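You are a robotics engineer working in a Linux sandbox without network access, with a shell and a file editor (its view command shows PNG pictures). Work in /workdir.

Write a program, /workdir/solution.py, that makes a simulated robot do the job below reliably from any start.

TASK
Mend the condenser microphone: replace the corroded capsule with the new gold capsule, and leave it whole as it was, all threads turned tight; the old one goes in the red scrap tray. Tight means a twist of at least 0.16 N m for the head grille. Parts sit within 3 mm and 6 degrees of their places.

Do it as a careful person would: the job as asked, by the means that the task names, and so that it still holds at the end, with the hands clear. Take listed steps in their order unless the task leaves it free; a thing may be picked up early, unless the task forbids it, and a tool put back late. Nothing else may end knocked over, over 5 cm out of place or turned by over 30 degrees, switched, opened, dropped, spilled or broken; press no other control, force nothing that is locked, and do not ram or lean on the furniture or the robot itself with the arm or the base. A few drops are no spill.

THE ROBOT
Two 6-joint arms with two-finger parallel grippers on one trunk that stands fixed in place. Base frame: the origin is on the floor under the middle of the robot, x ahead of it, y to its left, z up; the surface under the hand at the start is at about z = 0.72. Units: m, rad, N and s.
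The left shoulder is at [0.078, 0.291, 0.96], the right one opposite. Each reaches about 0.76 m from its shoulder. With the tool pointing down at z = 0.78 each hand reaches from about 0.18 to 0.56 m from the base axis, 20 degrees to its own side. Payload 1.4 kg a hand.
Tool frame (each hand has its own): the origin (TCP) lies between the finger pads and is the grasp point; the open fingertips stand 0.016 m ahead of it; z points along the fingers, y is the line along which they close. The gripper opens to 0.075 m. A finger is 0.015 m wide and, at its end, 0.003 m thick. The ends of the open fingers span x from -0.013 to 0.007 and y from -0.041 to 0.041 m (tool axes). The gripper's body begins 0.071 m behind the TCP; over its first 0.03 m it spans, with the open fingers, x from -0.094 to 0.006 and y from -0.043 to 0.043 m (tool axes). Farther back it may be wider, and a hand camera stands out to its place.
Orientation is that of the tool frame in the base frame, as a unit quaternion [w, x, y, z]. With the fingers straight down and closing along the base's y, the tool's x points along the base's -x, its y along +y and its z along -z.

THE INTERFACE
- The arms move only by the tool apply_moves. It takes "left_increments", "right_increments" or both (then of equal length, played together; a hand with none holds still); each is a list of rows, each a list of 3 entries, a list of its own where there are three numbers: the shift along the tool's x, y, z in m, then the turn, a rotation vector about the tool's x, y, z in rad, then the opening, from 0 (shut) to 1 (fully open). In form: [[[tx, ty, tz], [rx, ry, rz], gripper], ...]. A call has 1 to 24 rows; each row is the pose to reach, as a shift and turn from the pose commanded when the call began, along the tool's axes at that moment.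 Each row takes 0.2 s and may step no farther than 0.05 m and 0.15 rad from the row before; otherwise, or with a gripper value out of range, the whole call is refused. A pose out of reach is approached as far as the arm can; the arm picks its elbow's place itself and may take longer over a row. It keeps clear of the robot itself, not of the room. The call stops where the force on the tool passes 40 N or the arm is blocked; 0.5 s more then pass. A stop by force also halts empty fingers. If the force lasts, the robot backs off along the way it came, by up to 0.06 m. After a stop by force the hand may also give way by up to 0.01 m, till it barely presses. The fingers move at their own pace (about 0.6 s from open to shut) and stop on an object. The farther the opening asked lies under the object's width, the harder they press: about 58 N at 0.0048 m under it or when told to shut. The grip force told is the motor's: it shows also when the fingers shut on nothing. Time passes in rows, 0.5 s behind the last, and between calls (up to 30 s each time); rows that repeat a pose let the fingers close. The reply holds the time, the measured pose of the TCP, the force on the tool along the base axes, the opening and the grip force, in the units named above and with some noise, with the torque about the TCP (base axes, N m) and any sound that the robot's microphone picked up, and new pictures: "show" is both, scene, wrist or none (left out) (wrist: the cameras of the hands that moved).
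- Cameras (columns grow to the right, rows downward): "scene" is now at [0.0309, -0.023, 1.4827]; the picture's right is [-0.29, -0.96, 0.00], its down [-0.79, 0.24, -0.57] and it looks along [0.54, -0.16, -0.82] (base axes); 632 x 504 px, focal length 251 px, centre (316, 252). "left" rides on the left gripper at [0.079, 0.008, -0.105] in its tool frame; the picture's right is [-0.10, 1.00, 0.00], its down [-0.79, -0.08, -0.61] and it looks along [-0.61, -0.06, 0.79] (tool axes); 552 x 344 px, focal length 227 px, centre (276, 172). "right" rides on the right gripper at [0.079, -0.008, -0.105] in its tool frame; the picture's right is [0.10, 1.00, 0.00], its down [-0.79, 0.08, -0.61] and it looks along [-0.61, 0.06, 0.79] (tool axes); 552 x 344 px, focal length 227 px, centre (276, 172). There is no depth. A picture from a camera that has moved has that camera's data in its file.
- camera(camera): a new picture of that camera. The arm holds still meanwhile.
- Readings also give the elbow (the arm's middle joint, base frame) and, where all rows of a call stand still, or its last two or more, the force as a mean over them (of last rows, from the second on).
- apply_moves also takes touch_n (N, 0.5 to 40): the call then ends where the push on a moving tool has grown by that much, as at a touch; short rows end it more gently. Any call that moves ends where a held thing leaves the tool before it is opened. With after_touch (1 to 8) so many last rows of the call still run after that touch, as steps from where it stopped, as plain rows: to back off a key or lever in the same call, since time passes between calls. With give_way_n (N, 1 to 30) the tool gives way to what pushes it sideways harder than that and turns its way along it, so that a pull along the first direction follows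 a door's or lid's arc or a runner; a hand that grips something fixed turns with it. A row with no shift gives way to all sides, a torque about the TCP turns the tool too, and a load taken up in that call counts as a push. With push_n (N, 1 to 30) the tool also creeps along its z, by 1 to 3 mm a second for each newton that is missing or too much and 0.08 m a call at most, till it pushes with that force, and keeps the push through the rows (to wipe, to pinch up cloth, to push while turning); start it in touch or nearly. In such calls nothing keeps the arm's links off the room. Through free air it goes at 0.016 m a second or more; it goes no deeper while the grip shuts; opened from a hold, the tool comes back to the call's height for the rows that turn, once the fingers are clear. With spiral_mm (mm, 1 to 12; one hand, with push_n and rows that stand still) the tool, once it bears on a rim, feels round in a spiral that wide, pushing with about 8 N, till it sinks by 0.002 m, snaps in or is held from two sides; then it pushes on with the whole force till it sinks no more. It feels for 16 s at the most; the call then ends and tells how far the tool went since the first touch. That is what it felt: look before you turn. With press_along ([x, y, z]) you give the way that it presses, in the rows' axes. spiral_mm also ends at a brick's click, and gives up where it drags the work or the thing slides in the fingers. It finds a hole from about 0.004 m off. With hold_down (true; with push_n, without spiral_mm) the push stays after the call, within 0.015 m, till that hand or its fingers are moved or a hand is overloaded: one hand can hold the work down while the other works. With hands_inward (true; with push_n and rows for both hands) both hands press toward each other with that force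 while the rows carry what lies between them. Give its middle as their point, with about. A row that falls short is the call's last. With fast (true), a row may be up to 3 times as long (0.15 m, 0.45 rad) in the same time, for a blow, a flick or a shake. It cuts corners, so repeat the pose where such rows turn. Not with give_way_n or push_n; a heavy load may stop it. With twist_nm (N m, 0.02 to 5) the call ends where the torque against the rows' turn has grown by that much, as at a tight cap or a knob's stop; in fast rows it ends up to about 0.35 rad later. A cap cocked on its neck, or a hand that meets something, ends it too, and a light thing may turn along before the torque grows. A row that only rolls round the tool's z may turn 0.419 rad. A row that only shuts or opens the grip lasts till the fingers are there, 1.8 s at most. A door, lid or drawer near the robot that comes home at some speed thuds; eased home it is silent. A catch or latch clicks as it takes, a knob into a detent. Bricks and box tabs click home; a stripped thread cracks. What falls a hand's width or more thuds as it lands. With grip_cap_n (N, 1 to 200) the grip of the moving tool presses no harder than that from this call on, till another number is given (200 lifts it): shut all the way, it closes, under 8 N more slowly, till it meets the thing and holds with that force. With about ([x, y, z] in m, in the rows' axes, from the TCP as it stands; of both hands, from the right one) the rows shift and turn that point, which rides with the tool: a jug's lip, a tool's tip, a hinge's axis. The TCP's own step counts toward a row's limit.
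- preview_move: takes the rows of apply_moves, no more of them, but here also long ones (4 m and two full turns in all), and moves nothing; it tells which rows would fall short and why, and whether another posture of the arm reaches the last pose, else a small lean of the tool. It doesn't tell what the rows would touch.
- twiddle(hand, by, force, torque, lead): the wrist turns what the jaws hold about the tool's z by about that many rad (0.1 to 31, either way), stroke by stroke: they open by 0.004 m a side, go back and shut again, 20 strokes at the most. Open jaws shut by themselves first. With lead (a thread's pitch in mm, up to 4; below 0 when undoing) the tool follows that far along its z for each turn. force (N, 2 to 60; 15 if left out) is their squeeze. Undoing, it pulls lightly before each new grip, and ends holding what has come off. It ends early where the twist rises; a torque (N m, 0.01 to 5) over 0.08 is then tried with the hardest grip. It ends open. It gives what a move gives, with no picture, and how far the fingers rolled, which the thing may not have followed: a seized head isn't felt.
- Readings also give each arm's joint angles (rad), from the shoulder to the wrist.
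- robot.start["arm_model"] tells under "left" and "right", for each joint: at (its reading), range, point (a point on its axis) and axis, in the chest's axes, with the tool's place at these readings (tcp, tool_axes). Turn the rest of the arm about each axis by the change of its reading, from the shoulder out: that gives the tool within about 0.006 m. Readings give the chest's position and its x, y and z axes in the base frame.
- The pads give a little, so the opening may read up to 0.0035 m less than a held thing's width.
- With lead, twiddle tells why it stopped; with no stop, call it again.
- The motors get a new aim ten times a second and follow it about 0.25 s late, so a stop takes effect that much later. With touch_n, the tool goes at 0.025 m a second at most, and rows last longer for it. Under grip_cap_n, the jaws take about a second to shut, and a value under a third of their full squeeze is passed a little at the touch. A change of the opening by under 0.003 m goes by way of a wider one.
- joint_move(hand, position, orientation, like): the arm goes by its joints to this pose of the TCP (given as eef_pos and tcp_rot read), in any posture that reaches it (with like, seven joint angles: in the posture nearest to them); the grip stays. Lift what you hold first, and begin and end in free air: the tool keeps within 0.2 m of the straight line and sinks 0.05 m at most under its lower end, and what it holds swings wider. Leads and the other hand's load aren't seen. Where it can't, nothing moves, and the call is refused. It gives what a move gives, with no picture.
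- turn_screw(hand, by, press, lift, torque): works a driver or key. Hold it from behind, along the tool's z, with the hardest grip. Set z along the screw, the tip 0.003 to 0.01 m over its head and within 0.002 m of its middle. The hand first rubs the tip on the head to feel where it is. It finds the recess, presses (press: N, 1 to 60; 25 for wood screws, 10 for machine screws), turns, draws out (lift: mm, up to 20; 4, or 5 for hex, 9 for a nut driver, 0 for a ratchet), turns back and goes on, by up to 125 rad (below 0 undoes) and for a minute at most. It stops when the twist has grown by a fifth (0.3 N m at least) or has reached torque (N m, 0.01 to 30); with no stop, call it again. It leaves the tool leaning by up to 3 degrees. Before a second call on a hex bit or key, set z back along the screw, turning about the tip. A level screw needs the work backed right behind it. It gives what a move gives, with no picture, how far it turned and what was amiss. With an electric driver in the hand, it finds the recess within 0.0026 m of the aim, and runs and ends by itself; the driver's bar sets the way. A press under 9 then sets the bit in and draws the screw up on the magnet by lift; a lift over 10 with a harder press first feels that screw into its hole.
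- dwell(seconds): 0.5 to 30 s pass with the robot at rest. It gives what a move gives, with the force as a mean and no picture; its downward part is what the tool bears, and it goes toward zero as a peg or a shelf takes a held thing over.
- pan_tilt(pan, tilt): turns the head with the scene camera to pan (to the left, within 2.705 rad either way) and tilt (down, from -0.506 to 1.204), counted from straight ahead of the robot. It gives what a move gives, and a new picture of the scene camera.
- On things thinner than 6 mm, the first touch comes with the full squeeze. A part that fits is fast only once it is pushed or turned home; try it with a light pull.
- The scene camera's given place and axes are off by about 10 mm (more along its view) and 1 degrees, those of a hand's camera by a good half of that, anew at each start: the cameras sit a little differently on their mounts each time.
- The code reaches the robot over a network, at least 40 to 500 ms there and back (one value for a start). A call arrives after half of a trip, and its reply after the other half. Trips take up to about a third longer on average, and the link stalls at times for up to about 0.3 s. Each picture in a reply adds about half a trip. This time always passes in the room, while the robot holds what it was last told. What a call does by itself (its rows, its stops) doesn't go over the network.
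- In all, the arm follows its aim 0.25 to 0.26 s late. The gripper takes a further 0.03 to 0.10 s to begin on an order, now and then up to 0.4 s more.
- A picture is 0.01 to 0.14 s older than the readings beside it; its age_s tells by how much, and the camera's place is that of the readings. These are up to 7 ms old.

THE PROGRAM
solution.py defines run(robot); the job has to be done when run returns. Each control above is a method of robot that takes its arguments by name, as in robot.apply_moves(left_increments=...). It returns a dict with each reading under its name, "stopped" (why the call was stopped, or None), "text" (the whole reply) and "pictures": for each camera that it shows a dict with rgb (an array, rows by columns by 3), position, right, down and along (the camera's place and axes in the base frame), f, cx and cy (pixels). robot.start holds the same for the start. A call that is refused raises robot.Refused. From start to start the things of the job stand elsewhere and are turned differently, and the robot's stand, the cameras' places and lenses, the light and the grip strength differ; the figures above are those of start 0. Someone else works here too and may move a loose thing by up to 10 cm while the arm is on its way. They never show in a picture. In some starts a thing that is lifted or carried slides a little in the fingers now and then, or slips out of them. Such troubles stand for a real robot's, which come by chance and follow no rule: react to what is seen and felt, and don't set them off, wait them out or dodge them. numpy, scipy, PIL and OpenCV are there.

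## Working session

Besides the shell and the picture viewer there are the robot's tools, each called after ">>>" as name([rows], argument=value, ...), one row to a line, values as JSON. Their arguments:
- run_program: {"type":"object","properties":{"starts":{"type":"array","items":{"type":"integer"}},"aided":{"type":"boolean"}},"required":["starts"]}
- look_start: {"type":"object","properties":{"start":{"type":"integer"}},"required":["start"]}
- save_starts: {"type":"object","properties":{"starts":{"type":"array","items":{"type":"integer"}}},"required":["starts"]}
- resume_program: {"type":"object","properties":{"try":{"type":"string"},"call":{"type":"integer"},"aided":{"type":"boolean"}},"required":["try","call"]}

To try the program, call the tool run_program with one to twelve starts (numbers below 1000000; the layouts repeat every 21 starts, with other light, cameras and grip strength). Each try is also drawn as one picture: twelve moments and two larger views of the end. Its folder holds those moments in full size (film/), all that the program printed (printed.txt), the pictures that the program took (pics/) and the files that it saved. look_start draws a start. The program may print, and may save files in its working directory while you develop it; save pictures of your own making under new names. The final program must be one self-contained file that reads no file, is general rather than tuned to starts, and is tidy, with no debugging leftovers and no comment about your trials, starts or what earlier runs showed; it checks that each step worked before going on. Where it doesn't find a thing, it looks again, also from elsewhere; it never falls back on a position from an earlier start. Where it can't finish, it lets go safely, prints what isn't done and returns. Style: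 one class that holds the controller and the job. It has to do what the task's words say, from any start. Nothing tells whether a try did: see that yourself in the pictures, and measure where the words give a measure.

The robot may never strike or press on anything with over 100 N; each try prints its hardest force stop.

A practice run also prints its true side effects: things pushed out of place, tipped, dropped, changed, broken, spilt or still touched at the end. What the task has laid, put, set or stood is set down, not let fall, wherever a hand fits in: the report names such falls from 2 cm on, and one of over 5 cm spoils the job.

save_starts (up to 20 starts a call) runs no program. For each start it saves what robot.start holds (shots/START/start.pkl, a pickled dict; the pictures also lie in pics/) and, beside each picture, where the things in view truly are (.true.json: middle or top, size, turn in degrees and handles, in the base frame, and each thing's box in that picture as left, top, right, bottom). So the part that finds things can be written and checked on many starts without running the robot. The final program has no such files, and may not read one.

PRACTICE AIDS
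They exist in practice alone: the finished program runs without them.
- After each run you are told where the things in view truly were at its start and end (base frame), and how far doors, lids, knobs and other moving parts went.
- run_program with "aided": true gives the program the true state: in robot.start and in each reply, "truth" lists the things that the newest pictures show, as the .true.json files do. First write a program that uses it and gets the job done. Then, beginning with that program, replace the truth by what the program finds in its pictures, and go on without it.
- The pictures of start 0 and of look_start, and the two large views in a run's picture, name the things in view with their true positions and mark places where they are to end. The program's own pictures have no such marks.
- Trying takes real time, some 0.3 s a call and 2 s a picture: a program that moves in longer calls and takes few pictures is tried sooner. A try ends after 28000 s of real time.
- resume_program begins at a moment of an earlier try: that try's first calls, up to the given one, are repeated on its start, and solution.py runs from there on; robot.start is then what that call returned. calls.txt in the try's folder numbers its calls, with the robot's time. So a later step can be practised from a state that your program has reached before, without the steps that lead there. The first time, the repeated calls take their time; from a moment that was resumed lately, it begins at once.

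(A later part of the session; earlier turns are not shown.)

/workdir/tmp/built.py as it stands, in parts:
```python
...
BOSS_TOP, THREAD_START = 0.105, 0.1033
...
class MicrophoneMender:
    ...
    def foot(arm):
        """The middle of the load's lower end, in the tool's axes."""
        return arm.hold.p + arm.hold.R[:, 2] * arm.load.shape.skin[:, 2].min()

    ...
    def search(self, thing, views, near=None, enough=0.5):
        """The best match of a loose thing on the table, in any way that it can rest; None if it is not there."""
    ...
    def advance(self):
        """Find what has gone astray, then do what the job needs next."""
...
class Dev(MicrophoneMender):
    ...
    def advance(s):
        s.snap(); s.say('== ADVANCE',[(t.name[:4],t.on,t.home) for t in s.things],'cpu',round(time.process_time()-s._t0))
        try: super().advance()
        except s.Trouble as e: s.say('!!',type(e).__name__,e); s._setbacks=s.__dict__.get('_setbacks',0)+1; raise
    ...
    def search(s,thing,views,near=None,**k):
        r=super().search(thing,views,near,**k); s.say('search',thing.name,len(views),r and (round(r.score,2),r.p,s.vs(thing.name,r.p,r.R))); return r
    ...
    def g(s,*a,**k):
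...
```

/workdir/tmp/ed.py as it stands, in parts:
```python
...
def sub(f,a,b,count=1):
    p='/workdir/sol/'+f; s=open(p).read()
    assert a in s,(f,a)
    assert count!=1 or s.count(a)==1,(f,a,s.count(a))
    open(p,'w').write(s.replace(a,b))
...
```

```bash
cd /workdir && grep -n "put_on" -A45 runs/041_start143/dev.txt | cut -c1-220 | head -120
```

```text
231:[195 t=470] put_on left 
232-[195 t=470]  approach_mic left  0.075 0.105
233-[196 t=475]   go    p [0.4677 0.1147 0.9237] z [ 0.083 -0.043 -0.996] dq [ -6  22 -23  19   0 -11] roll 0.054 F [-6.2, 2.0, -2.4] w 0.0489
234-[197 t=476]   hold grille sup 0.74 [-43.9   0.4  -8.7] up [-0.017 -0.002 -1.   ] T[0.498, 0.099, 0.938] y57.0 t3 d[ 9.5 -0.  -1.6] yaw0 tilt4.3
235-[197 t=476]   track microphone True sup 0.67 moved [ 0.3  0.1 -0.3] T[0.499, 0.105, 0.777] y-46.0 t0 d[10.3 -2.7 -4.7] yaw0 tilt0.5
236-[198 t=479]   come_down  0.057   p [0.4692 0.1166 0.8598] z [ 0.015 -0.011 -1.   ] dq [ -2   7 -12   5   0  -7] roll 0.051 F [-1.6, 1.0, -1.2] w 0.0489
237-[198 t=479]  enter left  0.105
238-[199 t=484]   settle  0.002 2 miss [ 1.5 -0.1  1.4]  p [0.4701 0.1176 0.8529] z [ 0.021 -0.013 -1.   ] dq [  0  -6 -11   1   0   2] roll 0.042 F [0.8, 0.2, 0.7] w 0.0489
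239-[200 t=485]   hold grille sup 0.71 [-43.9   0.5  -8.7] up [-0.019 -0.005 -1.   ] T[0.502, 0.102, 0.864] y57.0 t1 d[ 8.6 -0.8 -1.4] yaw-0 tilt0.3
240-[200 t=485]   track microphone True sup 0.89 moved [ 0.3 -1.2 -0.7] T[0.499, 0.105, 0.777] y-46.0 t0 d[10.5 -3.5 -5.4] yaw-0 tilt0.4
241-[201 t=490]   trim 0.105 foot [  2.3  -0.8 114.2] miss [-0.01  0.27]  p [0.4714 0.1174 0.8526] z [ 0.027 -0.014 -1.   ] dq [  0  -6 -12   2  -2   2] roll 0.042 F [0.6, -0.8, -0.7] w 0.0489
242-[202 t=493]   lower 0.0152 foot [ -0.6   0.4 106. ]  p [0.4689 0.1183 0.8454] z [ 0.008 -0.004 -1.   ] dq [-1 37 -9 -4 -3  2] roll 0.042 F [-2.1, 1.1, 2.9] w 0.0489
243-[203 t=494]  press 5 foot [ -0.4   0.5 105.6]  p [0.4691 0.1184 0.845 ] z [ 0.006 -0.003 -1.   ] dq [  1  44   8 -26  -1   1] roll 0.042 F [-7.3, 3.2, 4.1] w 0.0489
244-[204 t=496]  press 2 foot [ -0.4   0.4 106. ]  p [0.4691 0.1183 0.8453] z [ 0.007 -0.004 -1.   ] dq [ 0 32 -4 -8 -1  1] roll 0.042 F [-3.4, 2.3, 3.2] w 0.0489
245-[205 t=502]  wiggle  foot [ -0.5   0.4 105.8]  p [0.469  0.1183 0.8452] z [ 0.006 -0.003 -1.   ] dq [  0  30  -2 -10   0   1] roll 0.042 F [-5.7, 2.5, 2.5] w 0.0489
246-[206 t=503]  press 5 foot [ -0.4   0.4 105.6]  p [0.4691 0.1183 0.845 ] z [ 0.006 -0.003 -1.   ] dq [  0  46   6 -25  -1   1] roll 0.042 F [-7.4, 3.6, 4.8] w 0.0489
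247-[207 t=505]  press 5 foot [ -0.4   0.4 105.5]  p [0.4691 0.1183 0.8449] z [ 0.006 -0.003 -1.   ] dq [  0  46   5 -24  -1   1] roll 0.042 F [-7.3, 2.6, 4.0] w 0.0489
248-[208 t=508]  screw -1.4566   p [0.5217 0.1436 0.8438] z [ 0.002  0.001 -1.   ] dq [  0  44   5 -26  -2 -32] roll -1.424 F [-2.6, 2.0, 4.2] w 0.0489
249-[214 t=515]  comes_free 4.5  True p [0.5181 0.1453 0.8566] z [ 0.001  0.    -1.   ] dq [  1 -38 -14  20   0   9] roll -1.433 F [6.4, -2.2, -1.3] w 0.0489
250-[215 t=518]  enter left  0.105
251-[216 t=523]   settle  0.002 2 miss [ 1.1 -0.5  4. ]  p [0.4705 0.1176 0.8494] z [ 0.023 -0.022 -1.   ] dq [  0 -10 -17   7  -1   0] roll 0.043 F [-0.8, 0.0, -2.4] w 0.0489
252-[217 t=524]   hold grille sup 0.71 [-44.4   0.5 -10.9] up [-0.015 -0.003 -1.   ] T[0.503, 0.103, 0.864] y58.0 t1 d[ 8.  -1.5 -2. ] yaw0 tilt1.0
253-[217 t=524]   track microphone True sup 0.90 moved [-0.5  0.   0.1] T[0.499, 0.105, 0.777] y-46.0 t0 d[10.  -3.5 -5.3] yaw-0 tilt0.5
254-[217 t=524]   trim 0.105 foot [  2.3  -0.9 113.1] miss [0.2  0.11]  p [0.4705 0.1176 0.8495] z [ 0.023 -0.022 -1.   ] dq [  0 -10 -17   7  -1   0] roll 0.043 F [-1.2, 0.1, -2.8] w 0.0489
255-[218 t=526]   lower 0.0141 foot [  0.3   0.2 106.2]  p [0.4687 0.1185 0.8433] z [ 0.008 -0.013 -1.   ] dq [ -1  34 -14   3  -4   0] roll 0.044 F [-4.6, 1.0, 1.2] w 0.0489
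256-[219 t=528]  press 5 foot [  0.5   0.4 105.9]  p [0.4689 0.1187 0.843 ] z [ 0.009 -0.013 -1.   ] dq [  1  45  -2 -18   0   1] roll 0.043 F [-3.1, 1.7, 4.4] w 0.0489
257-[220 t=530]  press 2 foot [  0.5   0.4 106.2]  p [0.469  0.1187 0.8433] z [ 0.007 -0.013 -1.   ] dq [ 0 25 -3 -9  0  0] roll 0.043 F [-6.9, 2.9, 1.6] w 0.0489
258-[221 t=535]  wiggle  foot [  0.5   0.1 106.2]  p [0.469  0.1183 0.8433] z [ 0.008 -0.012 -1.   ] dq [-1 25 -3 -9 -2  0] roll 0.044 F [-7.1, 3.1, 0.9] w 0.0489
259-[222 t=537]  press 5 foot [  0.5   0.6 106. ]  p [0.469  0.1189 0.8431] z [ 0.008 -0.013 -1.   ] dq [  2  46  -4 -17   1   2] roll 0.042 F [-3.2, 0.6, 5.2] w 0.0489
260-[223 t=539]  press 5 foot [  0.3   0.  106. ]  p [0.4688 0.1183 0.8431] z [ 0.008 -0.013 -1.   ] dq [ -1  44   0 -20  -1  -1] roll 0.044 F [-1.6, 0.3, 5.4] w 0.0489
261-[224 t=542]  screw -1.4575   p [0.521 0.144 0.843] z [ 0.004 -0.013 -1.   ] dq [  0  41   5 -25   1 -48] roll -1.41 F [-6.6, 3.0, 3.5] w 0.0489
262-[231 t=550]  comes_free 4.5  True p [0.5172 0.1459 0.8596] z [ 0.005 -0.014 -1.   ] dq [  1 -41 -17  20   0  11] roll -1.42 F [2.1, -0.9, -2.8] w 0.0489
263-[232 t=553]  enter left  0.105
264-[234 t=563]   settle  0.002 2 miss [-0.7  0.5 -1.2]  p [0.4715 0.1168 0.8526] z [ 0.028 -0.021 -0.999] dq [ 0 -3 -7  2 -1  1] roll 0.044 F [0.5, 0.5, -0.2] w 0.0489
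265-[235 t=564]   hold grille sup 0.74 [-44.9   0.4 -10.1] up [-0.021 -0.003 -1.   ] T[0.504, 0.102, 0.867] y58.0 t1 d[ 7.9 -1.3 -1.8] yaw-0 tilt0.8
266-[235 t=564]   track microphone True sup 0.90 moved [ 0.1 -0.2 -0. ] T[0.499, 0.105, 0.777] y-46.0 t0 d[10.1 -3.8 -5.3] yaw-0 tilt0.4
267-[236 t=570]   trim 0.105 foot [  2.9  -1.  115.4] miss [0.22 0.18]  p [0.4709 0.1173 0.8525] z [ 0.024 -0.02  -1.   ] dq [ 0 -5 -6  2 -1  1] roll 0.044 F [-1.1, 0.5, -0.3] w 0.0489
268-[237 t=572]   lower 0.0164 foot [  0.4   1.  105.6]  p [0.4687 0.1191 0.8437] z [ 0.004 -0.01  -1.   ] dq [ 1 40 -6  1 -2  2] roll 0.043 F [-2.7, 1.6, 4.0] w 0.0489
269-[238 t=574]  press 5 foot [  0.6   1.  105.5]  p [0.4689 0.119  0.8435] z [ 0.005 -0.01  -1.   ] dq [  0  49   4 -21   0   1] roll 0.044 F [-4.3, 1.6, 5.8] w 0.0489
270-[239 t=576]  press 2 foot [  0.8   1.3 105.7]  p [0.4691 0.1194 0.8437] z [ 0.005 -0.01  -1.   ] dq [ 1 34 -4 -7 -1  2] roll 0.044 F [-1.0, 0.5, 4.2] w 0.0489
271-[240 t=581]  wiggle  foot [  0.7   1.2 105.7]  p [0.4691 0.1192 0.8437] z [ 0.004 -0.009 -1.   ] dq [  0  32  -1 -10  -1   1] roll 0.044 F [-3.9, 1.5, 3.7] w 0.0489
272-[241 t=583]  press 5 foot [  0.6   1.  105.3]  p [0.469  0.1191 0.8434] z [ 0.005 -0.009 -1.   ] dq [ -1  50   2 -20   0   1] roll 0.044 F [-4.0, 1.8, 6.1] w 0.0489
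273-[242 t=584]  press 5 foot [  0.6   1.  105.3]  p [0.469  0.1191 0.8433] z [ 0.004 -0.009 -1.   ] dq [  0  50   4 -22   0   2] roll 0.044 F [-3.9, 0.9, 6.3] w 0.0489
274-[243 t=588]  screw -1.4543   p [0.5219 0.1442 0.8434] z [ 0.002 -0.01  -1.   ] dq [  0  48   7 -26   2 -29] roll -1.426 F [-6.3, 3.5, 5.1] w 0.0489
275-[250 t=595]  comes_free 4.5  True p [0.5163 0.1474 0.8543] z [-0.012 -0.004 -1.   ] dq [  1 -49 -11  15   0   9] roll -1.433 F [4.3, -2.0, -1.9] w 0.0489
276-[251 t=598] !! Setback the grille does not go onto its thread
--
299:[268 t=633] put_on left 
300-[268 t=633]  approach_mic left  0.075 0.105
301-[269 t=638]   go    p [0.4698 0.1218 0.9227] z [ 0.076 -0.044 -0.996] dq [  7  20 -25  17   0  15] roll 0.03 F [-6.2, 2.9, -2.8] w 0.0489
302-[270 t=639]   hold grille sup 0.72 [-44.8   0.1  -7.2] up [-0.028  0.001 -1.   ] T[0.501, 0.108, 0.936] y58.0 t3 d[ 9.4 -3.2 -2.2] yaw-0 tilt3.5
303-[270 t=639]   track microphone True sup 0.72 moved [-1.3 -0.5  1.2] T[0.499, 0.105, 0.777] y-46.0 t0 d[ 9.  -4.5 -4. ] yaw0 tilt0.5
304-[271 t=642]   come_down  0.057   p [0.4678 0.1181 0.8599] z [ 0.023 -0.02  -1.   ] dq [  5  10 -23  13   9   8] roll 0.042 F [-2.7, 1.8, -1.3] w 0.0489
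305-[271 t=642]  enter left  0.105
306-[272 t=647]   settle  0.002 2 miss [ 0.5 -1.5  1.7]  p [0.469  0.1179 0.8543] z [ 0.034 -0.014 -0.999] dq [  2  -5 -13   3  -1   1] roll 0.049 F [-1.3, 0.3, -0.8] w 0.0489
307-[273 t=648]   hold grille sup 0.68 [-44.8   0.2  -7.2] up [-0.028 -0.002 -1.   ] T[0.502, 0.103, 0.865] y58.0 t1 d[ 8.3 -2.  -1.9] yaw0 tilt0.5
308-[273 t=648]   track microphone True sup 0.90 moved [ 0.9  0.2 -0.9] T[0.499, 0.105, 0.777] y-46.0 t0 d[ 9.8 -4.  -5. ] yaw-0 tilt0.5
309-[274 t=654]   trim 0.105 foot [  1.9  -1.2 114.5] miss [-0.49 -0.11]  p [0.4696 0.117  0.8544] z [ 0.037 -0.016 -0.999] dq [  1  -4 -13   2  -2   1] roll 0.049 F [-0.6, 0.7, -1.1] w 0.0489
310-[275 t=656]   lower 0.0155 foot [ -0.1   0.4 105.6]  p [0.4679 0.1183 0.8464] z [ 0.019 -0.006 -1.   ] dq [ 2 36 -8 -2 -3  1] roll 0.049 F [-5.9, 2.3, 1.8] w 0.0489
311-[276 t=658]  press 5 foot [ -0.2  -0.  105.4]  p [0.4678 0.118  0.8462] z [ 0.019 -0.005 -1.   ] dq [  0  47   3 -22  -3   1] roll 0.049 F [-5.4, 2.5, 4.3] w 0.0489
312-[277 t=660]  press 2 foot [  0.3   0.1 105.7]  p [0.4683 0.118  0.8464] z [ 0.02  -0.006 -1.   ] dq [ 2 30 -1 -9 -1  0] roll 0.049 F [-4.9, 2.6, 4.0] w 0.0489
313-[278 t=665]  wiggle  foot [  0.2   0.2 105.7]  p [0.4682 0.1182 0.8465] z [ 0.019 -0.005 -1.   ] dq [  2  29   0 -11  -1   0] roll 0.049 F [-4.5, 2.4, 2.2] w 0.0489
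314-[279 t=667]  press 5 foot [ -0.   -0.  105.3]  p [0.468  0.1179 0.8461] z [ 0.018 -0.005 -1.   ] dq [  0  47   3 -22  -2   2] roll 0.049 F [-5.1, 3.3, 5.6] w 0.0489
315-[280 t=669]  press 5 foot [  0.   -0.  105.3]  p [0.4681 0.1179 0.8461] z [ 0.018 -0.005 -1.   ] dq [  1  47   4 -22  -1   1] roll 0.049 F [-5.0, 2.2, 6.8] w 0.0489
316-[281 t=672]  screw -1.4499   p [0.5208 0.1441 0.8471] z [ 0.016 -0.002 -1.   ] dq [  2  48   3 -25  -3 -33] roll -1.417 F [-2.2, 2.7, 6.2] w 0.0489
317-[288 t=680]  comes_free 4.5  True p [0.5181 0.1458 0.8637] z [ 0.023 -0.005 -1.   ] dq [  2 -36 -14  23  -1  14] roll -1.429 F [5.2, -1.7, -1.6] w 0.0489
318-[289 t=683]  enter left  0.105
319-[290 t=688]   settle  0.002 2 miss [-0.3  0.8 -2. ]  p [0.4705 0.1164 0.8569] z [ 0.042 -0.027 -0.999] dq [-1 -1 -9  1 -1  4] roll 0.042 F [0.3, -0.5, -0.2] w 0.0489
320-[291 t=689]   hold grille sup 0.65 [-45.3   0.4  -6.9] up [-0.011 -0.006 -1.   ] T[0.503, 0.102, 0.868] y58.0 t1 d[ 8.9 -2.5 -1.8] yaw-0 tilt2.2
321-[291 t=689]   track microphone True sup 0.91 moved [ 0.4 -0.1 -0.3] T[0.499, 0.105, 0.777] y-46.0 t0 d[10.2 -4.1 -5.3] yaw-0 tilt0.4
322-[292 t=694]   settle  0.002 2 miss [ 0.6 -0.3  0. ]  p [0.4692 0.1176 0.8555] z [ 0.019 -0.022 -1.   ] dq [  0  -1 -13   2  -1   2] roll 0.045 F [-1.3, -0.1, -1.7] w 0.0489
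323-[293 t=695]   hold grille sup 0.61 [-45.3   0.4  -6.9] up [-0.011 -0.007 -1.   ] T[0.502, 0.102, 0.866] y58.0 t1 d[ 9.  -1.1 -2.1] yaw0 tilt0.9
324-[293 t=695]   track microphone True sup 0.89 moved [0.4 0.9 0.2] T[0.499, 0.105, 0.777] y-46.0 t0 d[10.6 -3.1 -5.1] yaw-0 tilt0.5
325-[294 t=701]   trim 0.105 foot [  2.7  -1.4 115. ] miss [ 0.18 -0.25]  p [0.4703 0.1179 0.8554] z [ 0.024 -0.02  -1.   ] dq [  0  -1 -13   3   0   2] roll 0.045 F [-1.0, -0.5, -0.8] w 0.0489
326-[295 t=703]   lower 0.016 foot [  0.4  -0.7 105.8]  p [0.4685 0.1184 0.8471] z [ 0.007 -0.01  -1.   ] dq [ -1  41 -11   2  -2   2] roll 0.045 F [-3.5, 2.2, 1.1] w 0.0489
327-[296 t=705]  press 5 foot [  0.2  -0.4 105.3]  p [0.4683 0.1187 0.8467] z [ 0.006 -0.009 -1.   ] dq [  0  51   0 -23  -2   3] roll 0.045 F [-3.8, 1.7, 5.8] w 0.0489
328-[297 t=707]  press 2 foot [  0.5  -0.3 105.6]  p [0.4685 0.1187 0.8469] z [ 0.007 -0.009 -1.   ] dq [ 0 34 -5 -9 -1  3] roll 0.045 F [-3.1, 1.3, 3.3] w 0.0489
329-[298 t=712]  wiggle  foot [  0.1  -0.6 105.7]  p [0.4682 0.1185 0.847 ] z [ 0.006 -0.009 -1.   ] dq [  0  34  -4 -11  -1   3] roll 0.045 F [-4.1, 2.2, 2.2] w 0.0489
330-[299 t=714]  press 5 foot [  0.1  -0.4 105.1]  p [0.4682 0.1186 0.8465] z [ 0.005 -0.008 -1.   ] dq [  0  50   2 -24  -2   3] roll 0.045 F [-6.1, 2.7, 6.2] w 0.0489
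331-[300 t=716]  press 5 foot [  0.1  -0.3 105.2]  p [0.4682 0.1187 0.8466] z [ 0.004 -0.007 -1.   ] dq [  0  50   4 -25  -1   3] roll 0.045 F [-6.1, 2.3, 5.0] w 0.0489
332-[301 t=719]  screw -1.4526   p [0.5207 0.1442 0.847 ] z [ 0.004 -0.006 -1.   ] dq [  0  50   5 -27  -3 -47] roll -1.406 F [-5.4, 2.9, 3.7] w 0.0489
333-[308 t=726]  comes_free 4.5  True p [0.5166 0.1464 0.8604] z [ 0.001 -0.004 -1.   ] dq [  1 -40 -16  20  -1  14] roll -1.417 F [3.5, -0.8, -1.8] w 0.0489
334-[309 t=729]  enter left  0.105
335-[310 t=734]   settle  0.002 2 miss [ 1.3 -0.7  3. ]  p [0.4691 0.119  0.8527] z [ 0.012 -0.021 -1.   ] dq [  0  -7 -14   1  -1   3] roll 0.041 F [-2.7, -0.1, -1.0] w 0.0475
336-[311 t=735]   hold grille sup 0.73 [-45.2   0.5  -7.4] up [-0.042 -0.011 -0.999] T[0.503, 0.103, 0.861] y61.0 t4 d[ 7.6 -0.5  0.6] yaw-0 tilt1.3
337-[311 t=735]   track microphone True sup 0.90 moved [-0.1 -0.1  0. ] T[0.499, 0.104, 0.777] y-46.0 t0 d[10.5 -2.2 -5.1] yaw-0 tilt0.4
338-[312 t=741]   trim 0.105 foot [  1.4  -1.1 112.8] miss [-0.57 -0.14]  p [0.4701 0.1176 0.8529] z [ 0.016 -0.027 -1.   ] dq [  0  -7 -14  -1  -1   4] roll 0.04 F [-2.7, 1.5, -1.7] w 0.0475
339-[313 t=743]   lower 0.0138 foot [  0.5   0.1 107.8]  p [0.4694 0.1186 0.8484] z [ 0.006 -0.022 -1.   ] dq [  1  41 -11  -3  -1   3] roll 0.04 F [-6.2, 3.0, 0.7] w 0.0475
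340-[314 t=745]  press 5 foot [  0.5   0.1 107.4]  p [0.4694 0.1186 0.8481] z [ 0.006 -0.022 -1.   ] dq [  0  48  -1 -22   0   3] roll 0.04 F [-4.5, 0.6, 4.4] w 0.0473
341-[315 t=747]  press 2 foot [  0.7   0.1 107.8]  p [0.4696 0.1186 0.8485] z [ 0.006 -0.023 -1.   ] dq [  0  30  -4 -11  -1   3] roll 0.04 F [-6.7, 1.8, 1.7] w 0.0473
342-[316 t=752]  wiggle  foot [  0.7  -0.5 107.9]  p [0.4696 0.118  0.8485] z [ 0.007 -0.022 -1.   ] dq [ -1  30  -4 -10  -2   3] roll 0.04 F [-3.3, 1.6, -0.6] w 0.0473
343-[317 t=754]  press 5 foot [  0.5  -0.2 107.4]  p [0.4694 0.1183 0.848 ] z [ 0.007 -0.022 -1.   ] dq [  1  49  -3 -21   0   3] roll 0.04 F [-3.3, 1.6, 9.8] w 0.0473
344-[318 t=756]  press 5 foot [  0.3  -0.2 107.3]  p [0.4692 0.1182 0.848 ] z [ 0.006 -0.021 -1.   ] dq [  0  48   0 -24   0   3] roll 0.04 F [-3.0, 2.3, 12.6] w 0.0473
--
371:[344 t=804] put_on left 
372-[344 t=804]  approach_mic left  0.075 0.105
373-[345 t=809]   go    p [0.468  0.116  0.9251] z [ 0.079 -0.051 -0.996] dq [ 10  27 -29  22  -8  15] roll 0.22 F [-3.3, 2.7, -2.2] w 0.0491
374-[346 t=810]   hold grille sup 0.72 [-45.2   0.4  -7.4] up [-0.   -0.01 -1.  ] T[0.501, 0.112, 0.941] y74.0 t6 d[10.6 -4.4 -4.6] yaw11 tilt5.2
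375-[346 t=810]   track microphone True sup 0.64 moved [-1.2 -2.3 -0.4] T[0.499, 0.104, 0.777] y-46.0 t0 d[ 9.6 -4.4 -5.5] yaw-0 tilt0.8
376-[347 t=813]   come_down  0.057   p [0.4686 0.1104 0.8649] z [ 0.005 -0.018 -1.   ] dq [ 4 10 -1 -1 -6  9] roll 0.232 F [-0.5, 0.3, -0.7] w 0.0491
377-[347 t=813]  enter left  0.105
378-[348 t=818]   settle  0.002 2 miss [ 1.5 -0.9  1.9]  p [0.4658 0.1083 0.8538] z [ 0.001 -0.021 -1.   ] dq [  0  -3 -18   5  -1   3] roll 0.238 F [2.6, -0.3, 0.0] w 0.0491
379-[349 t=819]   hold grille sup 0.68 [-45.2   0.5  -7.2] up [-0.004 -0.011 -1.   ] T[0.5, 0.103, 0.866] y74.0 t1 d[10.1 -3.  -4.7] yaw11 tilt0.6
380-[349 t=819]   track microphone True sup 0.90 moved [1.  1.8 0.1] T[0.499, 0.104, 0.777] y-46.0 t0 d[10.3 -2.7 -5.3] yaw-0 tilt0.5
381-[350 t=825]   trim 0.105 foot [  2.4  -1.1 113.1] miss [ 0.31 -0.09]  p [0.4675 0.109  0.8538] z [ 0.008 -0.018 -1.   ] dq [  0  -3 -16   4   0   3] roll 0.238 F [0.9, 0.1, -0.9] w 0.0491
382-[351 t=827]   lower 0.0141 foot [ -0.5   0.8 102.5]  p [0.4652 0.1105 0.8443] z [-0.015 -0.007 -1.   ] dq [  1  29 -10  -3   0   3] roll 0.237 F [-6.7, 3.9, 0.3] w 0.0491
383-[352 t=829]  press 5 foot [ -0.2   1.  102.1]  p [0.4654 0.1107 0.8438] z [-0.014 -0.006 -1.   ] dq [  0  50  -3 -21   3   2] roll 0.237 F [-5.4, 2.2, 4.5] w 0.0491
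384-[353 t=831]  press 5 foot [ -0.3   0.6 102.1]  p [0.4653 0.1104 0.8438] z [-0.013 -0.005 -1.   ] dq [ -1  49   0 -24   4   2] roll 0.238 F [-4.8, 2.4, 6.2] w 0.0491
385-[354 t=834]  screw -1.2606   p [0.5121 0.146  0.8427] z [-0.014 -0.005 -1.   ] dq [  0  47   3 -26   3 -48] roll -1.213 F [-4.4, 3.6, 4.1] w 0.0491
386-[360 t=841]  comes_free 4.5  False p [0.5129 0.1461 0.8435] z [-0.013 -0.006 -1.   ] dq [  0   0 -16   4   0  21] roll -1.232 F [0.9, 0.9, -3.0] w 0.0491
387-[362 t=843]  let_go thread 0.075   p [0.5131 0.1467 0.8435] z [-0.015 -0.007 -1.   ] dq [  2  -5 -10   0   1   3] roll -1.234 F [-3.2, 1.2, -0.7] w 0.075
388-[362 t=843] == ADVANCE [('micr', 'table', False), ('gril', 'thread', False), ('corr', 'tray', True), ('gold', 'mic', np.True_)] cpu 43
389-[362 t=843] screw_down
390-[362 t=843]  straddle left
391-[363 t=845]   swing 0.0   p [0.4705 0.1236 0.8444] z [-0.014 -0.008 -1.   ] dq [  0  -4 -11   2   1  82] roll -0.082 F [-1.7, 0.9, -1.2] w 0.075
392-[364 t=846]   track microphone True sup 0.90 moved [ 0.  -0.2 -0.1] T[0.499, 0.104, 0.777] y-46.0 t0 d[10.4 -2.8 -5.4] yaw-0 tilt0.6
393-[367 t=861]   settle  miss [-0.2 -0.3  1.2]  p [0.4704 0.1206 0.8361] z [-0.001 -0.001 -1.   ] dq [ 2 -6 -5  2  1  1] roll -0.0 F [2.2, -1.4, 0.3] w 0.075
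394-[368 t=863]  swing 1.65   p [0.4915 0.0617 0.8364] z [-0.    -0.002 -1.   ] dq [ 2 -6 -4  3  1 85] roll 1.565 F [2.0, 0.0, 0.0] w 0.075
395-[369 t=865]  grasp grille   p [0.4927 0.0609 0.8366] z [-0.007  0.001 -1.   ] dq [ 1 -6 -4 -5  2 11] roll 1.639 F [-0.4, -0.8, -0.2] w 0.0491
396-[370 t=871]  screw -1.65 0.138   p [0.5286 0.1404 0.8356] z [-0.008 -0.003 -1.   ] dq [  1  -6  -6  -2   5 -48] roll -1.602 F [0.0, 0.5, -0.6] w 0.0491
```

```bash
cd /workdir && cat > tmp/t61.py <<'E'
import re,glob,numpy as np
def vec(s): return np.array([float(x) for x in s.replace(',',' ').split()])
rows=[]
for f in sorted(glob.glob('runs/0[234]*/dev.txt')):
    if int(f[5:8])<26: continue
    inp=False; g=m=None
    for l in open(f):
        if 'put_on' in l: inp=True; att=0
        if '== ADVANCE' in l: inp=False
        if not inp: continue
        x=re.search(r'hold grille .* up \[(.*?)\] T\[(.*?)\] y(\S+) t(\S+) d\[(.*?)\]',l)
        if x: g=(vec(x[2]),float(x[3]),float(x[4]),vec(x[5]))
        x=re.search(r'track microphone .* T\[(.*?)\] y(\S+) t(\S+) d\[(.*?)\]',l)
        if x: m=(vec(x[1]),float(x[2]),float(x[3]),vec(x[4]))
        x=re.search(r'press 5 foot \[(.*?)\].* z \[(.*?)\]',l)
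        if x: foot=vec(x[1]); z=vec(x[2])
        x=re.search(r' screw (\S+) .* dq \[(.*?)\] roll (\S+)',l)
        if x: dq=vec(x[2])[5]
        x=re.search(r'comes_free (\S+) +(True|False)',l)
        if x and g and m:
            e=g[3]-m[3]
            print(f[5:-8].ljust(14),att,'CAUGHT' if x[2]=='False' else 'fail  ','est',foot.round(1),'err',e.round(1),'true',(foot-e).round(1),'relyaw',round((g[1]-m[1])%360),'tilt',g[2],'dq',dq,x[1]); att+=1
E
python tmp/t61.py
```

```text
034_start109   0 CAUGHT est [ -1.4  -1.7 100.7] err [ 2.1  0.4 -0.2] true [ -3.5  -2.1 100.9] relyaw 69 tilt 1.0 dq -42.0 4.5
035_start103   0 fail   est [ -1.3  -0.2 100.1] err [ 3.6 -0.2 -3.8] true [ -4.9   0.  103.9] relyaw 91 tilt 2.0 dq -44.0 4.5
035_start103   1 CAUGHT est [-6.000e-01  1.000e-01  1.015e+02] err [ 3.3 -0.2 -2.7] true [ -3.9   0.3 104.2] relyaw 91 tilt 3.0 dq -49.0 4.5
035_start103   0 CAUGHT est [ -0.3   0.4 100.7] err [ 1.1  0.6 -0.2] true [ -1.4  -0.2 100.9] relyaw 341 tilt 1.0 dq -44.0 4.5
035_start106   0 CAUGHT est [ -1.3  -0.  102.2] err [1.5 1.5 1.2] true [ -2.8  -1.5 101. ] relyaw 55 tilt 0.0 dq -39.0 4.5
035_start107   0 CAUGHT est [ -0.5   1.5 101.8] err [0.1 0.8 1.1] true [ -0.6   0.7 100.7] relyaw 119 tilt 1.0 dq -51.0 4.5
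035_start111   0 CAUGHT est [1.000e-01 2.000e-01 1.001e+02] err [ 1.1 -0.2 -1.5] true [ -1.    0.4 101.6] relyaw 104 tilt 1.0 dq -50.0 4.5
035_start116   0 CAUGHT est [ -0.3   0.3 101.4] err [1.  0.4 0.2] true [-1.300e+00 -1.000e-01  1.012e+02] relyaw 104 tilt 1.0 dq -41.0 4.5
035_start120   0 CAUGHT est [ -0.9  -0.4 102.2] err [ 1.3 -0.3  0.8] true [-2.200e+00 -1.000e-01  1.014e+02] relyaw 70 tilt 1.0 dq -47.0 4.5
035_start121   0 CAUGHT est [ -1.   -0.1 100. ] err [1.  0.3 0. ] true [ -2.   -0.4 100. ] relyaw 69 tilt 1.0 dq -46.0 4.5
035_start122   0 CAUGHT est [ -0.2   0.6 101.1] err [0.7 0.2 0.4] true [ -0.9   0.4 100.7] relyaw 100 tilt 2.0 dq -50.0 4.5
035_start123   0 CAUGHT est [ -0.8   1.  100.8] err [1.4 0.2 0.5] true [ -2.2   0.8 100.3] relyaw 81 tilt 1.0 dq -47.0 4.5
035_start124   0 CAUGHT est [ 1.3 -0.5 98.5] err [ 2.9 -0.8 -2. ] true [ -1.6   0.3 100.5] relyaw 93 tilt 2.0 dq -47.0 4.5
035_start49    0 CAUGHT est [ -0.7  -0.3 101.2] err [ 0.3  0.2 -0.6] true [ -1.   -0.5 101.8] relyaw 79 tilt 2.0 dq -48.0 4.5
035_start99    0 CAUGHT est [ -0.2  -0.4 100.9] err [ 0.9 -0.1 -0.4] true [ -1.1  -0.3 101.3] relyaw 72 tilt 1.0 dq -45.0 4.5
037_start126   0 fail   est [  1.4   0.5 105.5] err [-0.1  1.3  1.9] true [  1.5  -0.8 103.6] relyaw 115 tilt 0.0 dq -47.0 4.5
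037_start126   1 fail   est [  0.4   1.  105.5] err [-0.6  2.6  2.9] true [  1.   -1.6 102.6] relyaw 116 tilt 1.0 dq -43.0 4.5
037_start126   2 fail   est [1.000e-01 1.000e-01 1.052e+02] err [-0.4  2.6  3.2] true [  0.5  -2.5 102. ] relyaw 116 tilt 0.0 dq -47.0 4.5
037_start126   0 CAUGHT est [ -1.8   0.6 103.1] err [0.1 0.7 1.3] true [-1.900e+00 -1.000e-01  1.018e+02] relyaw 116 tilt 1.0 dq -45.0 4.5
040_start137   0 CAUGHT est [ -1.   -0.4 101.2] err [1.2 0.5 0.7] true [ -2.2  -0.9 100.5] relyaw 157 tilt 1.0 dq -43.0 4.5
040_start138   0 CAUGHT est [-1.200e+00  1.000e-01  1.024e+02] err [0.6 0.2 0.3] true [-1.800e+00 -1.000e-01  1.021e+02] relyaw 127 tilt 1.0 dq -47.0 4.5
040_start142   0 CAUGHT est [-1.2 -0.5 99.8] err [0.1 0.4 0. ] true [-1.3 -0.9 99.8] relyaw 45 tilt 1.0 dq -51.0 4.5
041_start139   0 CAUGHT est [ 1.000e-01 -1.000e+00  1.006e+02] err [ 2.3  0.  -0.8] true [ -2.2  -1.  101.4] relyaw 112 tilt 1.0 dq -52.0 4.5
041_start140   0 CAUGHT est [ -1.9   0.4 102.9] err [1.1 1.2 1.9] true [ -3.   -0.8 101. ] relyaw 92 tilt 1.0 dq -35.0 4.5
041_start141   0 CAUGHT est [ -0.3  -0.4 101.2] err [ 1.4  0.8 -0.6] true [ -1.7  -1.2 101.8] relyaw 52 tilt 1.0 dq -42.0 4.5
041_start143   0 fail   est [ -0.4   0.4 105.5] err [-1.9  2.7  4. ] true [  1.5  -2.3 101.5] relyaw 103 tilt 1.0 dq -32.0 4.5
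041_start143   1 fail   est [  0.3   0.  106. ] err [-2.   2.   3.3] true [  2.3  -2.  102.7] relyaw 104 tilt 1.0 dq -48.0 4.5
041_start143   2 fail   est [  0.6   1.  105.3] err [-2.2  2.5  3.5] true [  2.8  -1.5 101.8] relyaw 104 tilt 1.0 dq -29.0 4.5
041_start143   0 fail   est [  0.   -0.  105.3] err [-1.5  2.   3.1] true [  1.5  -2.  102.2] relyaw 104 tilt 1.0 dq -33.0 4.5
041_start143   1 fail   est [ 1.000e-01 -3.000e-01  1.052e+02] err [-1.6  2.   3. ] true [  1.7  -2.3 102.2] relyaw 104 tilt 1.0 dq -47.0 4.5
041_start143   2 fail   est [  0.3  -0.2 107.3] err [-2.9  1.7  5.7] true [  3.2  -1.9 101.6] relyaw 107 tilt 4.0 dq -50.0 4.5
041_start143   0 CAUGHT est [ -0.3   0.6 102.1] err [-0.2 -0.3  0.6] true [-1.000e-01  9.000e-01  1.015e+02] relyaw 120 tilt 1.0 dq -48.0 4.5
041_start144   0 CAUGHT est [-6.000e-01  1.000e-01  1.002e+02] err [ 1.1 -0.2 -0.1] true [ -1.7   0.3 100.3] relyaw 140 tilt 2.0 dq -38.0 4.5
041_start69    0 CAUGHT est [ -1.1   1.  103.2] err [0.2 0.7 1.9] true [ -1.3   0.3 101.3] relyaw 103 tilt 1.0 dq -48.0 4.5
```

```bash
cd /workdir && cat dev/res.py dev/mk.sh; grep -n "felt" sol/*.py; sed -n 205,231p runs/041_start143/dev.txt | cut -c1-200; grep -n "def gauge_hold" -A32 sol/50_find.py sol/40_fit.py | cut -c1-170
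```

```text
# usage: res.py RUN CALL  -> tmp/resume.py
import sys,pickle
run,n=sys.argv[1],int(sys.argv[2])
D=pickle.load(open(f'{run}/log.pkl','rb')); print(sorted(D['snaps']))
open('tmp/resume.py','w').write(f"\nRESUME=dict(call={n},state={D['snaps'][n]!r})\n")
#!/bin/bash
cd /workdir; cat sol/*.py dev/devkit.py "$@" > solution.py; python -c "import ast;ast.parse(open('solution.py').read())"
sol/50_find.py:199:        arm.hold = Record(p=arm.hold.p + arm.felt, R=arm.hold.R, support=best.support)
sol/70_job.py:26:        arm.load, arm.felt, thing.on = thing, np.zeros(3), "hand"
sol/70_job.py:272:            arm.felt = arm.felt + np.clip(0.7 * (height - BOSS_TOP), -0.003, 0.003) * ray / ray[2]
[178 t=430]   hold gold capsule sup 0.83 [-1.   0.2  5.4] up [-0.228  0.002 -0.974] T[0.501, 0.104, 0.866] y-46.0 t1 d[10.6 -2.2 -4.5] yaw134 tilt0.7
[178 t=430]   badge yaw -46.4
[178 t=430]   track microphone True sup 0.94 moved [ 0.6  0.2 -0.1] T[0.499, 0.105, 0.777] y-46.0 t0 d[10.4 -2.2 -5. ] yaw0 tilt0.4
[178 t=430]   trim 0.113 foot [  1.6  -1.1 122. ] miss [-0.53 -0.18]  p [0.5102 0.1003 0.874 ] z [ 0.158  0.148 -0.976] dq [ 0 -2 -9  3 -3 -2] roll 1.182 F [-2.0, 0.2, -1.9] w 0.0326
[179 t=432]   lower 0.015 foot [ -1.    0.1 111. ]  p [0.5084 0.1012 0.863 ] z [ 0.136  0.156 -0.978] dq [ 0 30 -5  0 -2  0] roll 1.18 F [-5.2, 2.4, -0.4] w 0.0326
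[180 t=434]  press 2 foot [ -1.    0.4 110.2]  p [0.5083 0.1014 0.8622] z [ 0.135  0.156 -0.978] dq [ 0 35 -5  3 -1 -1] roll 1.18 F [-2.1, 1.2, 0.3] w 0.0326
[181 t=439]  wiggle  foot [ -0.9   0.3 106.7]  p [0.5086 0.1013 0.8588] z [ 0.131  0.157 -0.979] dq [ 1 25  0  3  0 -1] roll 1.18 F [-4.8, 1.8, 1.2] w 0.0326
[182 t=441]   > apply_moves heard: snap
[182 t=441]  press 4 foot [ -0.8  -0.  105.2]  p [0.5087 0.101  0.8572] z [ 0.13   0.158 -0.979] dq [-1 45  3  1 -1 -1] roll 1.182 F [-5.2, 2.8, 3.9] w 0.0326
[184 t=444]  let_go mic 0.054   p [0.5089 0.1008 0.8583] z [ 0.132  0.157 -0.979] dq [ 0  0 -9  3 -1 -1] roll 1.182 F [-0.8, 0.9, 0.2] w 0.0536
[185 t=447]  lift 0.04   p [0.4997 0.0961 0.8885] z [ 0.143  0.15  -0.978] dq [  0 -19 -13  -7   0  -6] roll 1.203 F [0.9, -0.3, -1.5] w 0.0536
[186 t=448]  badge yaw -46.1
[186 t=448]  track microphone True sup 0.93 moved [-0.5 -0.5  0.6] T[0.499, 0.105, 0.777] y-46.0 t0 d[10.  -2.8 -4.4] yaw0 tilt0.4
[186 t=448]  rider gold capsule True sup 0.84 rel [  0.1   0.1 137.8] T[0.499, 0.105, 0.85] y-46.0 t0 d[10.6 -2.8 -3.6] yaw135 tilt1.0
[186 t=448] == ADVANCE [('micr', 'table', False), ('gril', 'table', False), ('corr', 'tray', True), ('gold', 'mic', np.True_)] cpu 31
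[186 t=448] plan left grille on_boss (np.float64(0.76), array([-0.044,  0.   , -0.009]), array([ 0.,  0., -1.])) 0.1s
[186 t=448] pick left grille 
[187 t=452]  go  0.075   p [0.319  0.1658 0.8149] z [-0.027  0.029 -0.999] dq [  7 -30  15 -21 -19 -18] roll 0.124 F [3.8, -1.7, -2.0] w 0.0746
[188 t=453]  track grille True sup 0.75 moved [ 0.8 -1.6 -1.1] T[0.351, 0.146, 0.753] y57.0 t0 d[ 7.5 -2.6 -2.9] yaw-0 tilt0.7
[189 t=456]  come_down  0.075    p [0.3195 0.1618 0.7415] z [-0.012  0.007 -1.   ] dq [  3  -7  -1  -4 -11  -5] roll 0.113 F [0.6, 0.3, 0.4] w 0.0746
[190 t=457]  track grille True sup 0.80 moved [-0.   0.5 -0.9] T[0.351, 0.146, 0.753] y57.0 t0 d[ 7.5 -2.1 -3.8] yaw-0 tilt0.8
[191 t=462]  settle  0.0018 2 miss [-0.5  0.1  0.7]  p [0.3182 0.1607 0.7401] z [-0.018  0.001 -1.   ] dq [ 1 -8 -3  0  0 -1] roll 0.108 F [0.8, -0.8, 0.0] w 0.0746
[192 t=463]  track grille True sup 0.78 moved [ 0.9  0.7 -0.3] T[0.351, 0.146, 0.753] y57.0 t0 d[ 8.4 -1.5 -4.1] yaw-0 tilt1.0
[193 t=466]  grasp grille   p [0.3182 0.1605 0.7401] z [-0.017  0.002 -1.   ] dq [ 0 -8 -3  0 -2  0] roll 0.108 F [0.2, 0.9, -0.1] w 0.0493
[194 t=469]  lift 0.075   p [0.3189 0.1603 0.8148] z [-0.018  0.003 -1.   ] dq [  1 -10   0  -1  -1   1] roll 0.106 F [1.0, 0.3, -2.4] w 0.0489
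[195 t=470]  hold grille sup 0.74 [-43.9   0.6  -8.7] up [-0.017 -0.003 -1.   ] T[0.353, 0.145, 0.824] y57.0 t3 d[ 6.7 -1.3 -1.3] yaw-0 tilt2.0
[195 t=470] put_on left 
sol/50_find.py:182:    def gauge_hold(self, arm, view):
sol/50_find.py-183-        """Measure how the load lies in the fingers: as it was grasped, unless it has plainly slid."""
sol/50_find.py-184-        marks, others, arm.hold = np.arange(-0.012, 0.0125, 0.001), self.others(), arm.grasped
sol/50_find.py-185-        grasped, across = self.held(arm, view.tool_p, view.tool_R), view.tool_R[:, 1]
sol/50_find.py-186-        ahead = unit(cross(across, grasped.R[:, 2]))
sol/50_find.py-187-        axes, shifts = np.c_[ahead, across, cross(ahead, across)], lattice(marks, [0.0], marks) @ view.tool_R.T
sol/50_find.py-188-        forward, roll, pitch, spin = arm.load.play
sol/50_find.py-189-        fits = [self.fit(grasped, [view], [forward, 0.0007, 0.004, roll, pitch, spin], others, axes)]
sol/50_find.py-190-        for angle in (0.0, -0.07, 0.07, -0.15, 0.15, -0.3, 0.3):
sol/50_find.py-191-            guess = Record(shape=grasped.shape, p=grasped.p, R=turn(across * angle) @ grasped.R)
sol/50_find.py-192-            guess.p = guess.p + self.slide(guess, [view], shifts, others)[0]
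sol/50_find.py-193-            fits.append(self.fit(guess, [view], [0.004, 0.0007, 0.004, roll, 2 * pitch, spin], others, axes))
sol/50_find.py-194-        best = max(fits, key=lambda fit: fit.support + 0.08 * (fit is fits[0]))
sol/50_find.py-195-        if best.support > FAIR_FIT:
sol/50_find.py-196-            arm.hold = Record(p=(best.p - view.tool_p) @ view.tool_R, R=view.tool_R.T @ best.R)
sol/50_find.py-197-            arm.grasped = arm.grasped if best is fits[0] else arm.hold
sol/50_find.py-198-        view.load = [self.held(arm, view.tool_p, view.tool_R)]
sol/50_find.py-199-        arm.hold = Record(p=arm.hold.p + arm.felt, R=arm.hold.R, support=best.support)
sol/50_find.py-200-
sol/50_find.py-201-    def put(self, thing, fit, on="table"):
sol/50_find.py-202-        """Note a thing's new pose; what sits on it goes along."""
sol/50_find.py-203-        for rider in self.riders(thing):
sol/50_find.py-204-            rider.p = rider.p + (fit.p - thing.p) + (fit.R - thing.R) @ UP * rider.seat
sol/50_find.py-205-        thing.p, thing.R, thing.on = fit.p, fit.R, on
sol/50_find.py-206-
sol/50_find.py-207-    @staticmethod
sol/50_find.py-208-    def yaw_slack(thing, view):
sol/50_find.py-209-        """A standing disc shows its turn from above, but hardly from in front."""
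sol/50_find.py-210-        return 0.006 + 0.3 * ramp(unit(view.p - thing.p)[2], 0.4, 0.65)
sol/50_find.py-211-
sol/50_find.py-212-    def track(self, thing, view):
sol/50_find.py-213-        """Refit a thing that should be on the table at its known place; False if it is not."""
sol/50_find.py-214-        guess, others = Record(**vars(thing)), self.others(thing)
```

```bash
cd /workdir && python - <<'E'
import sys; sys.path.insert(0,'tmp')
from ed import *
sub('sol/70_job.py',"np.clip(0.7 * (height - BOSS_TOP), -0.003, 0.003)","np.clip(height - THREAD_START, -0.003, 0.003)")
E
grep -n "arm.felt + np" sol/70_job.py; python dev/res.py runs/041_start143 186 && dev/mk.sh tmp/resume.py dev/job.py
```

```text
272:            arm.felt = arm.felt + np.clip(0.7 * (height - BOSS_TOP), -0.003, 0.003) * ray / ray[2]
[14, 60, 69, 97, 115, 132, 149, 166, 186, 252, 261, 328, 337, 362, 410]
Traceback (most recent call last):
  File "<stdin>", line 3, in <module>
  File "/workdir/tmp/ed.py", line 3, in sub
    p='/workdir/sol/'+f; s=open(p).read()
                           ~~~~^^^
FileNotFoundError: [Errno 2] No such file or directory: '/workdir/sol/sol/70_job.py'
```

>>> resume_program(try="041_start143", call=186, aided=true)

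```text
start 143: the program ran to its end; ended at 837 s after 171 calls; force stops 0; side effects: none; picture: runs/042_start143/film.png
truly, at the start (base frame, m): microphone body middle [0.499, 0.104, 0.777], turned -47.0 degrees; gold capsule middle [0.502, 0.306, 0.744], turned -51.0 degrees; head grille middle [0.499, 0.104, 0.852], turned -47.0 degrees; red scrap tray top [0.505, -0.162, 0.724], turned -99.0 degrees; capsule holder middle [0.55, 0.331, 0.729], turned -95.0 degrees; red scrap tray middle [0.505, -0.162, 0.732], turned -99.0 degrees
truly, at the end (base frame, m): microphone body middle [0.5, 0.102, 0.777], turned -52.0 degrees; head grille middle [0.5, 0.102, 0.852], turned 50.0 degrees; corroded capsule middle [0.495, -0.152, 0.732], turned -125.0 degrees; red scrap tray top [0.505, -0.162, 0.724], turned -99.0 degrees; capsule holder middle [0.55, 0.331, 0.729], turned -95.0 degrees
Trying again: the grille does not go onto its thread.
The corroded capsule is in the scrap tray.
The gold capsule is seated.
The grille is screwed back on tight.
```

```bash
cd /workdir && python - <<'E'
import sys; sys.path.insert(0,'tmp')
from ed import *
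sub('70_job.py',"np.clip(0.7 * (height - BOSS_TOP), -0.003, 0.003)","np.clip(height - THREAD_START, -0.003, 0.003)")
E
grep -n "arm.felt + np" sol/70_job.py; dev/mk.sh tmp/resume.py dev/job.py; grep -c "np.clip(height - THREAD_START" solution.py
```

```text
272:            arm.felt = arm.felt + np.clip(height - THREAD_START, -0.003, 0.003) * ray / ray[2]
1
```

```bash
cd /workdir && cat > tmp/job_puton.py <<'E'
MAXSET=6; CAP=1200
def experiment(s):
    try: s.advance()
    except s.Setback as e: print('setback',e)
    print(s.grille.on)
E
dev/mk.sh tmp/resume.py tmp/job_puton.py
```

```text
(no output)
```

>>> resume_program(try="041_start143", call=186, aided=true)

```text
start 143: the program ran to its end; ended at 510 s after 28 calls; force stops 0; side effects: none; picture: runs/043_start143/film.png
truly, at the start (base frame, m): microphone body middle [0.499, 0.104, 0.777], turned -47.0 degrees; gold capsule middle [0.502, 0.306, 0.744], turned -51.0 degrees; head grille middle [0.499, 0.104, 0.852], turned -47.0 degrees; red scrap tray top [0.505, -0.162, 0.724], turned -99.0 degrees; capsule holder middle [0.55, 0.331, 0.729], turned -95.0 degrees; red scrap tray middle [0.505, -0.162, 0.732], turned -99.0 degrees
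truly, at the end (base frame, m): microphone body middle [0.499, 0.105, 0.777], turned -46.0 degrees; head grille middle [0.499, 0.105, 0.856], turned -16.0 degrees; corroded capsule middle [0.495, -0.152, 0.732], turned -125.0 degrees; red scrap tray top [0.505, -0.162, 0.724], turned -99.0 degrees; capsule holder middle [0.55, 0.331, 0.729], turned -95.0 degrees; microphone leaflet middle [0.814, 0.075, 0.853], turned -92.0 degrees; red scrap tray middle [0.505, -0.162, 0.732], turned -99.0 degrees; yellow jack plug middle [0.708, 0.389, 0.727], turned 180.0 degrees; yellow jack plug middle [0.743, 0.389, 0.727], turned 180.0 degrees; green jack plug middle [0.775, 0.389, 0.727], turned 180.0 degrees; green jack plug middle [0.81, 0.389, 0.727], turned 180.0 degrees; red jack plug middle [0.842, 0.389, 0.727], turned 180.0 degrees
thread
```

```bash
cd /workdir; python tmp/t61.py | grep -E "^04[23]"
```

```text
042_start143   0 fail   est [ -0.2  -0.4 105.6] err [-1.6  2.7  4.2] true [  1.4  -3.1 101.4] relyaw 102 tilt 1.0 dq -49.0 4.5
042_start143   1 fail   est [0.000e+00 1.000e-01 1.069e+02] err [-2.   3.2  4.8] true [  2.   -3.1 102.1] relyaw 104 tilt 2.0 dq -48.0 4.5
042_start143   2 fail   est [  0.6  -0.6 105.3] err [-2.3  3.1  3.9] true [  2.9  -3.7 101.4] relyaw 104 tilt 1.0 dq -47.0 4.5
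042_start143   0 fail   est [-7.000e-01 -1.000e-01  1.051e+02] err [-1.9  1.7  2.5] true [  1.2  -1.8 102.6] relyaw 102 tilt 1.0 dq -50.0 4.5
042_start143   1 CAUGHT est [ -2.4   0.3 103.7] err [-0.9  2.   2.1] true [ -1.5  -1.7 101.6] relyaw 102 tilt 0.0 dq -48.0 4.5
043_start143   0 CAUGHT est [ -0.7  -0.9 101.5] err [0.5 0.8 0.2] true [ -1.2  -1.7 101.3] relyaw 115 tilt 1.0 dq -49.0 4.5
```

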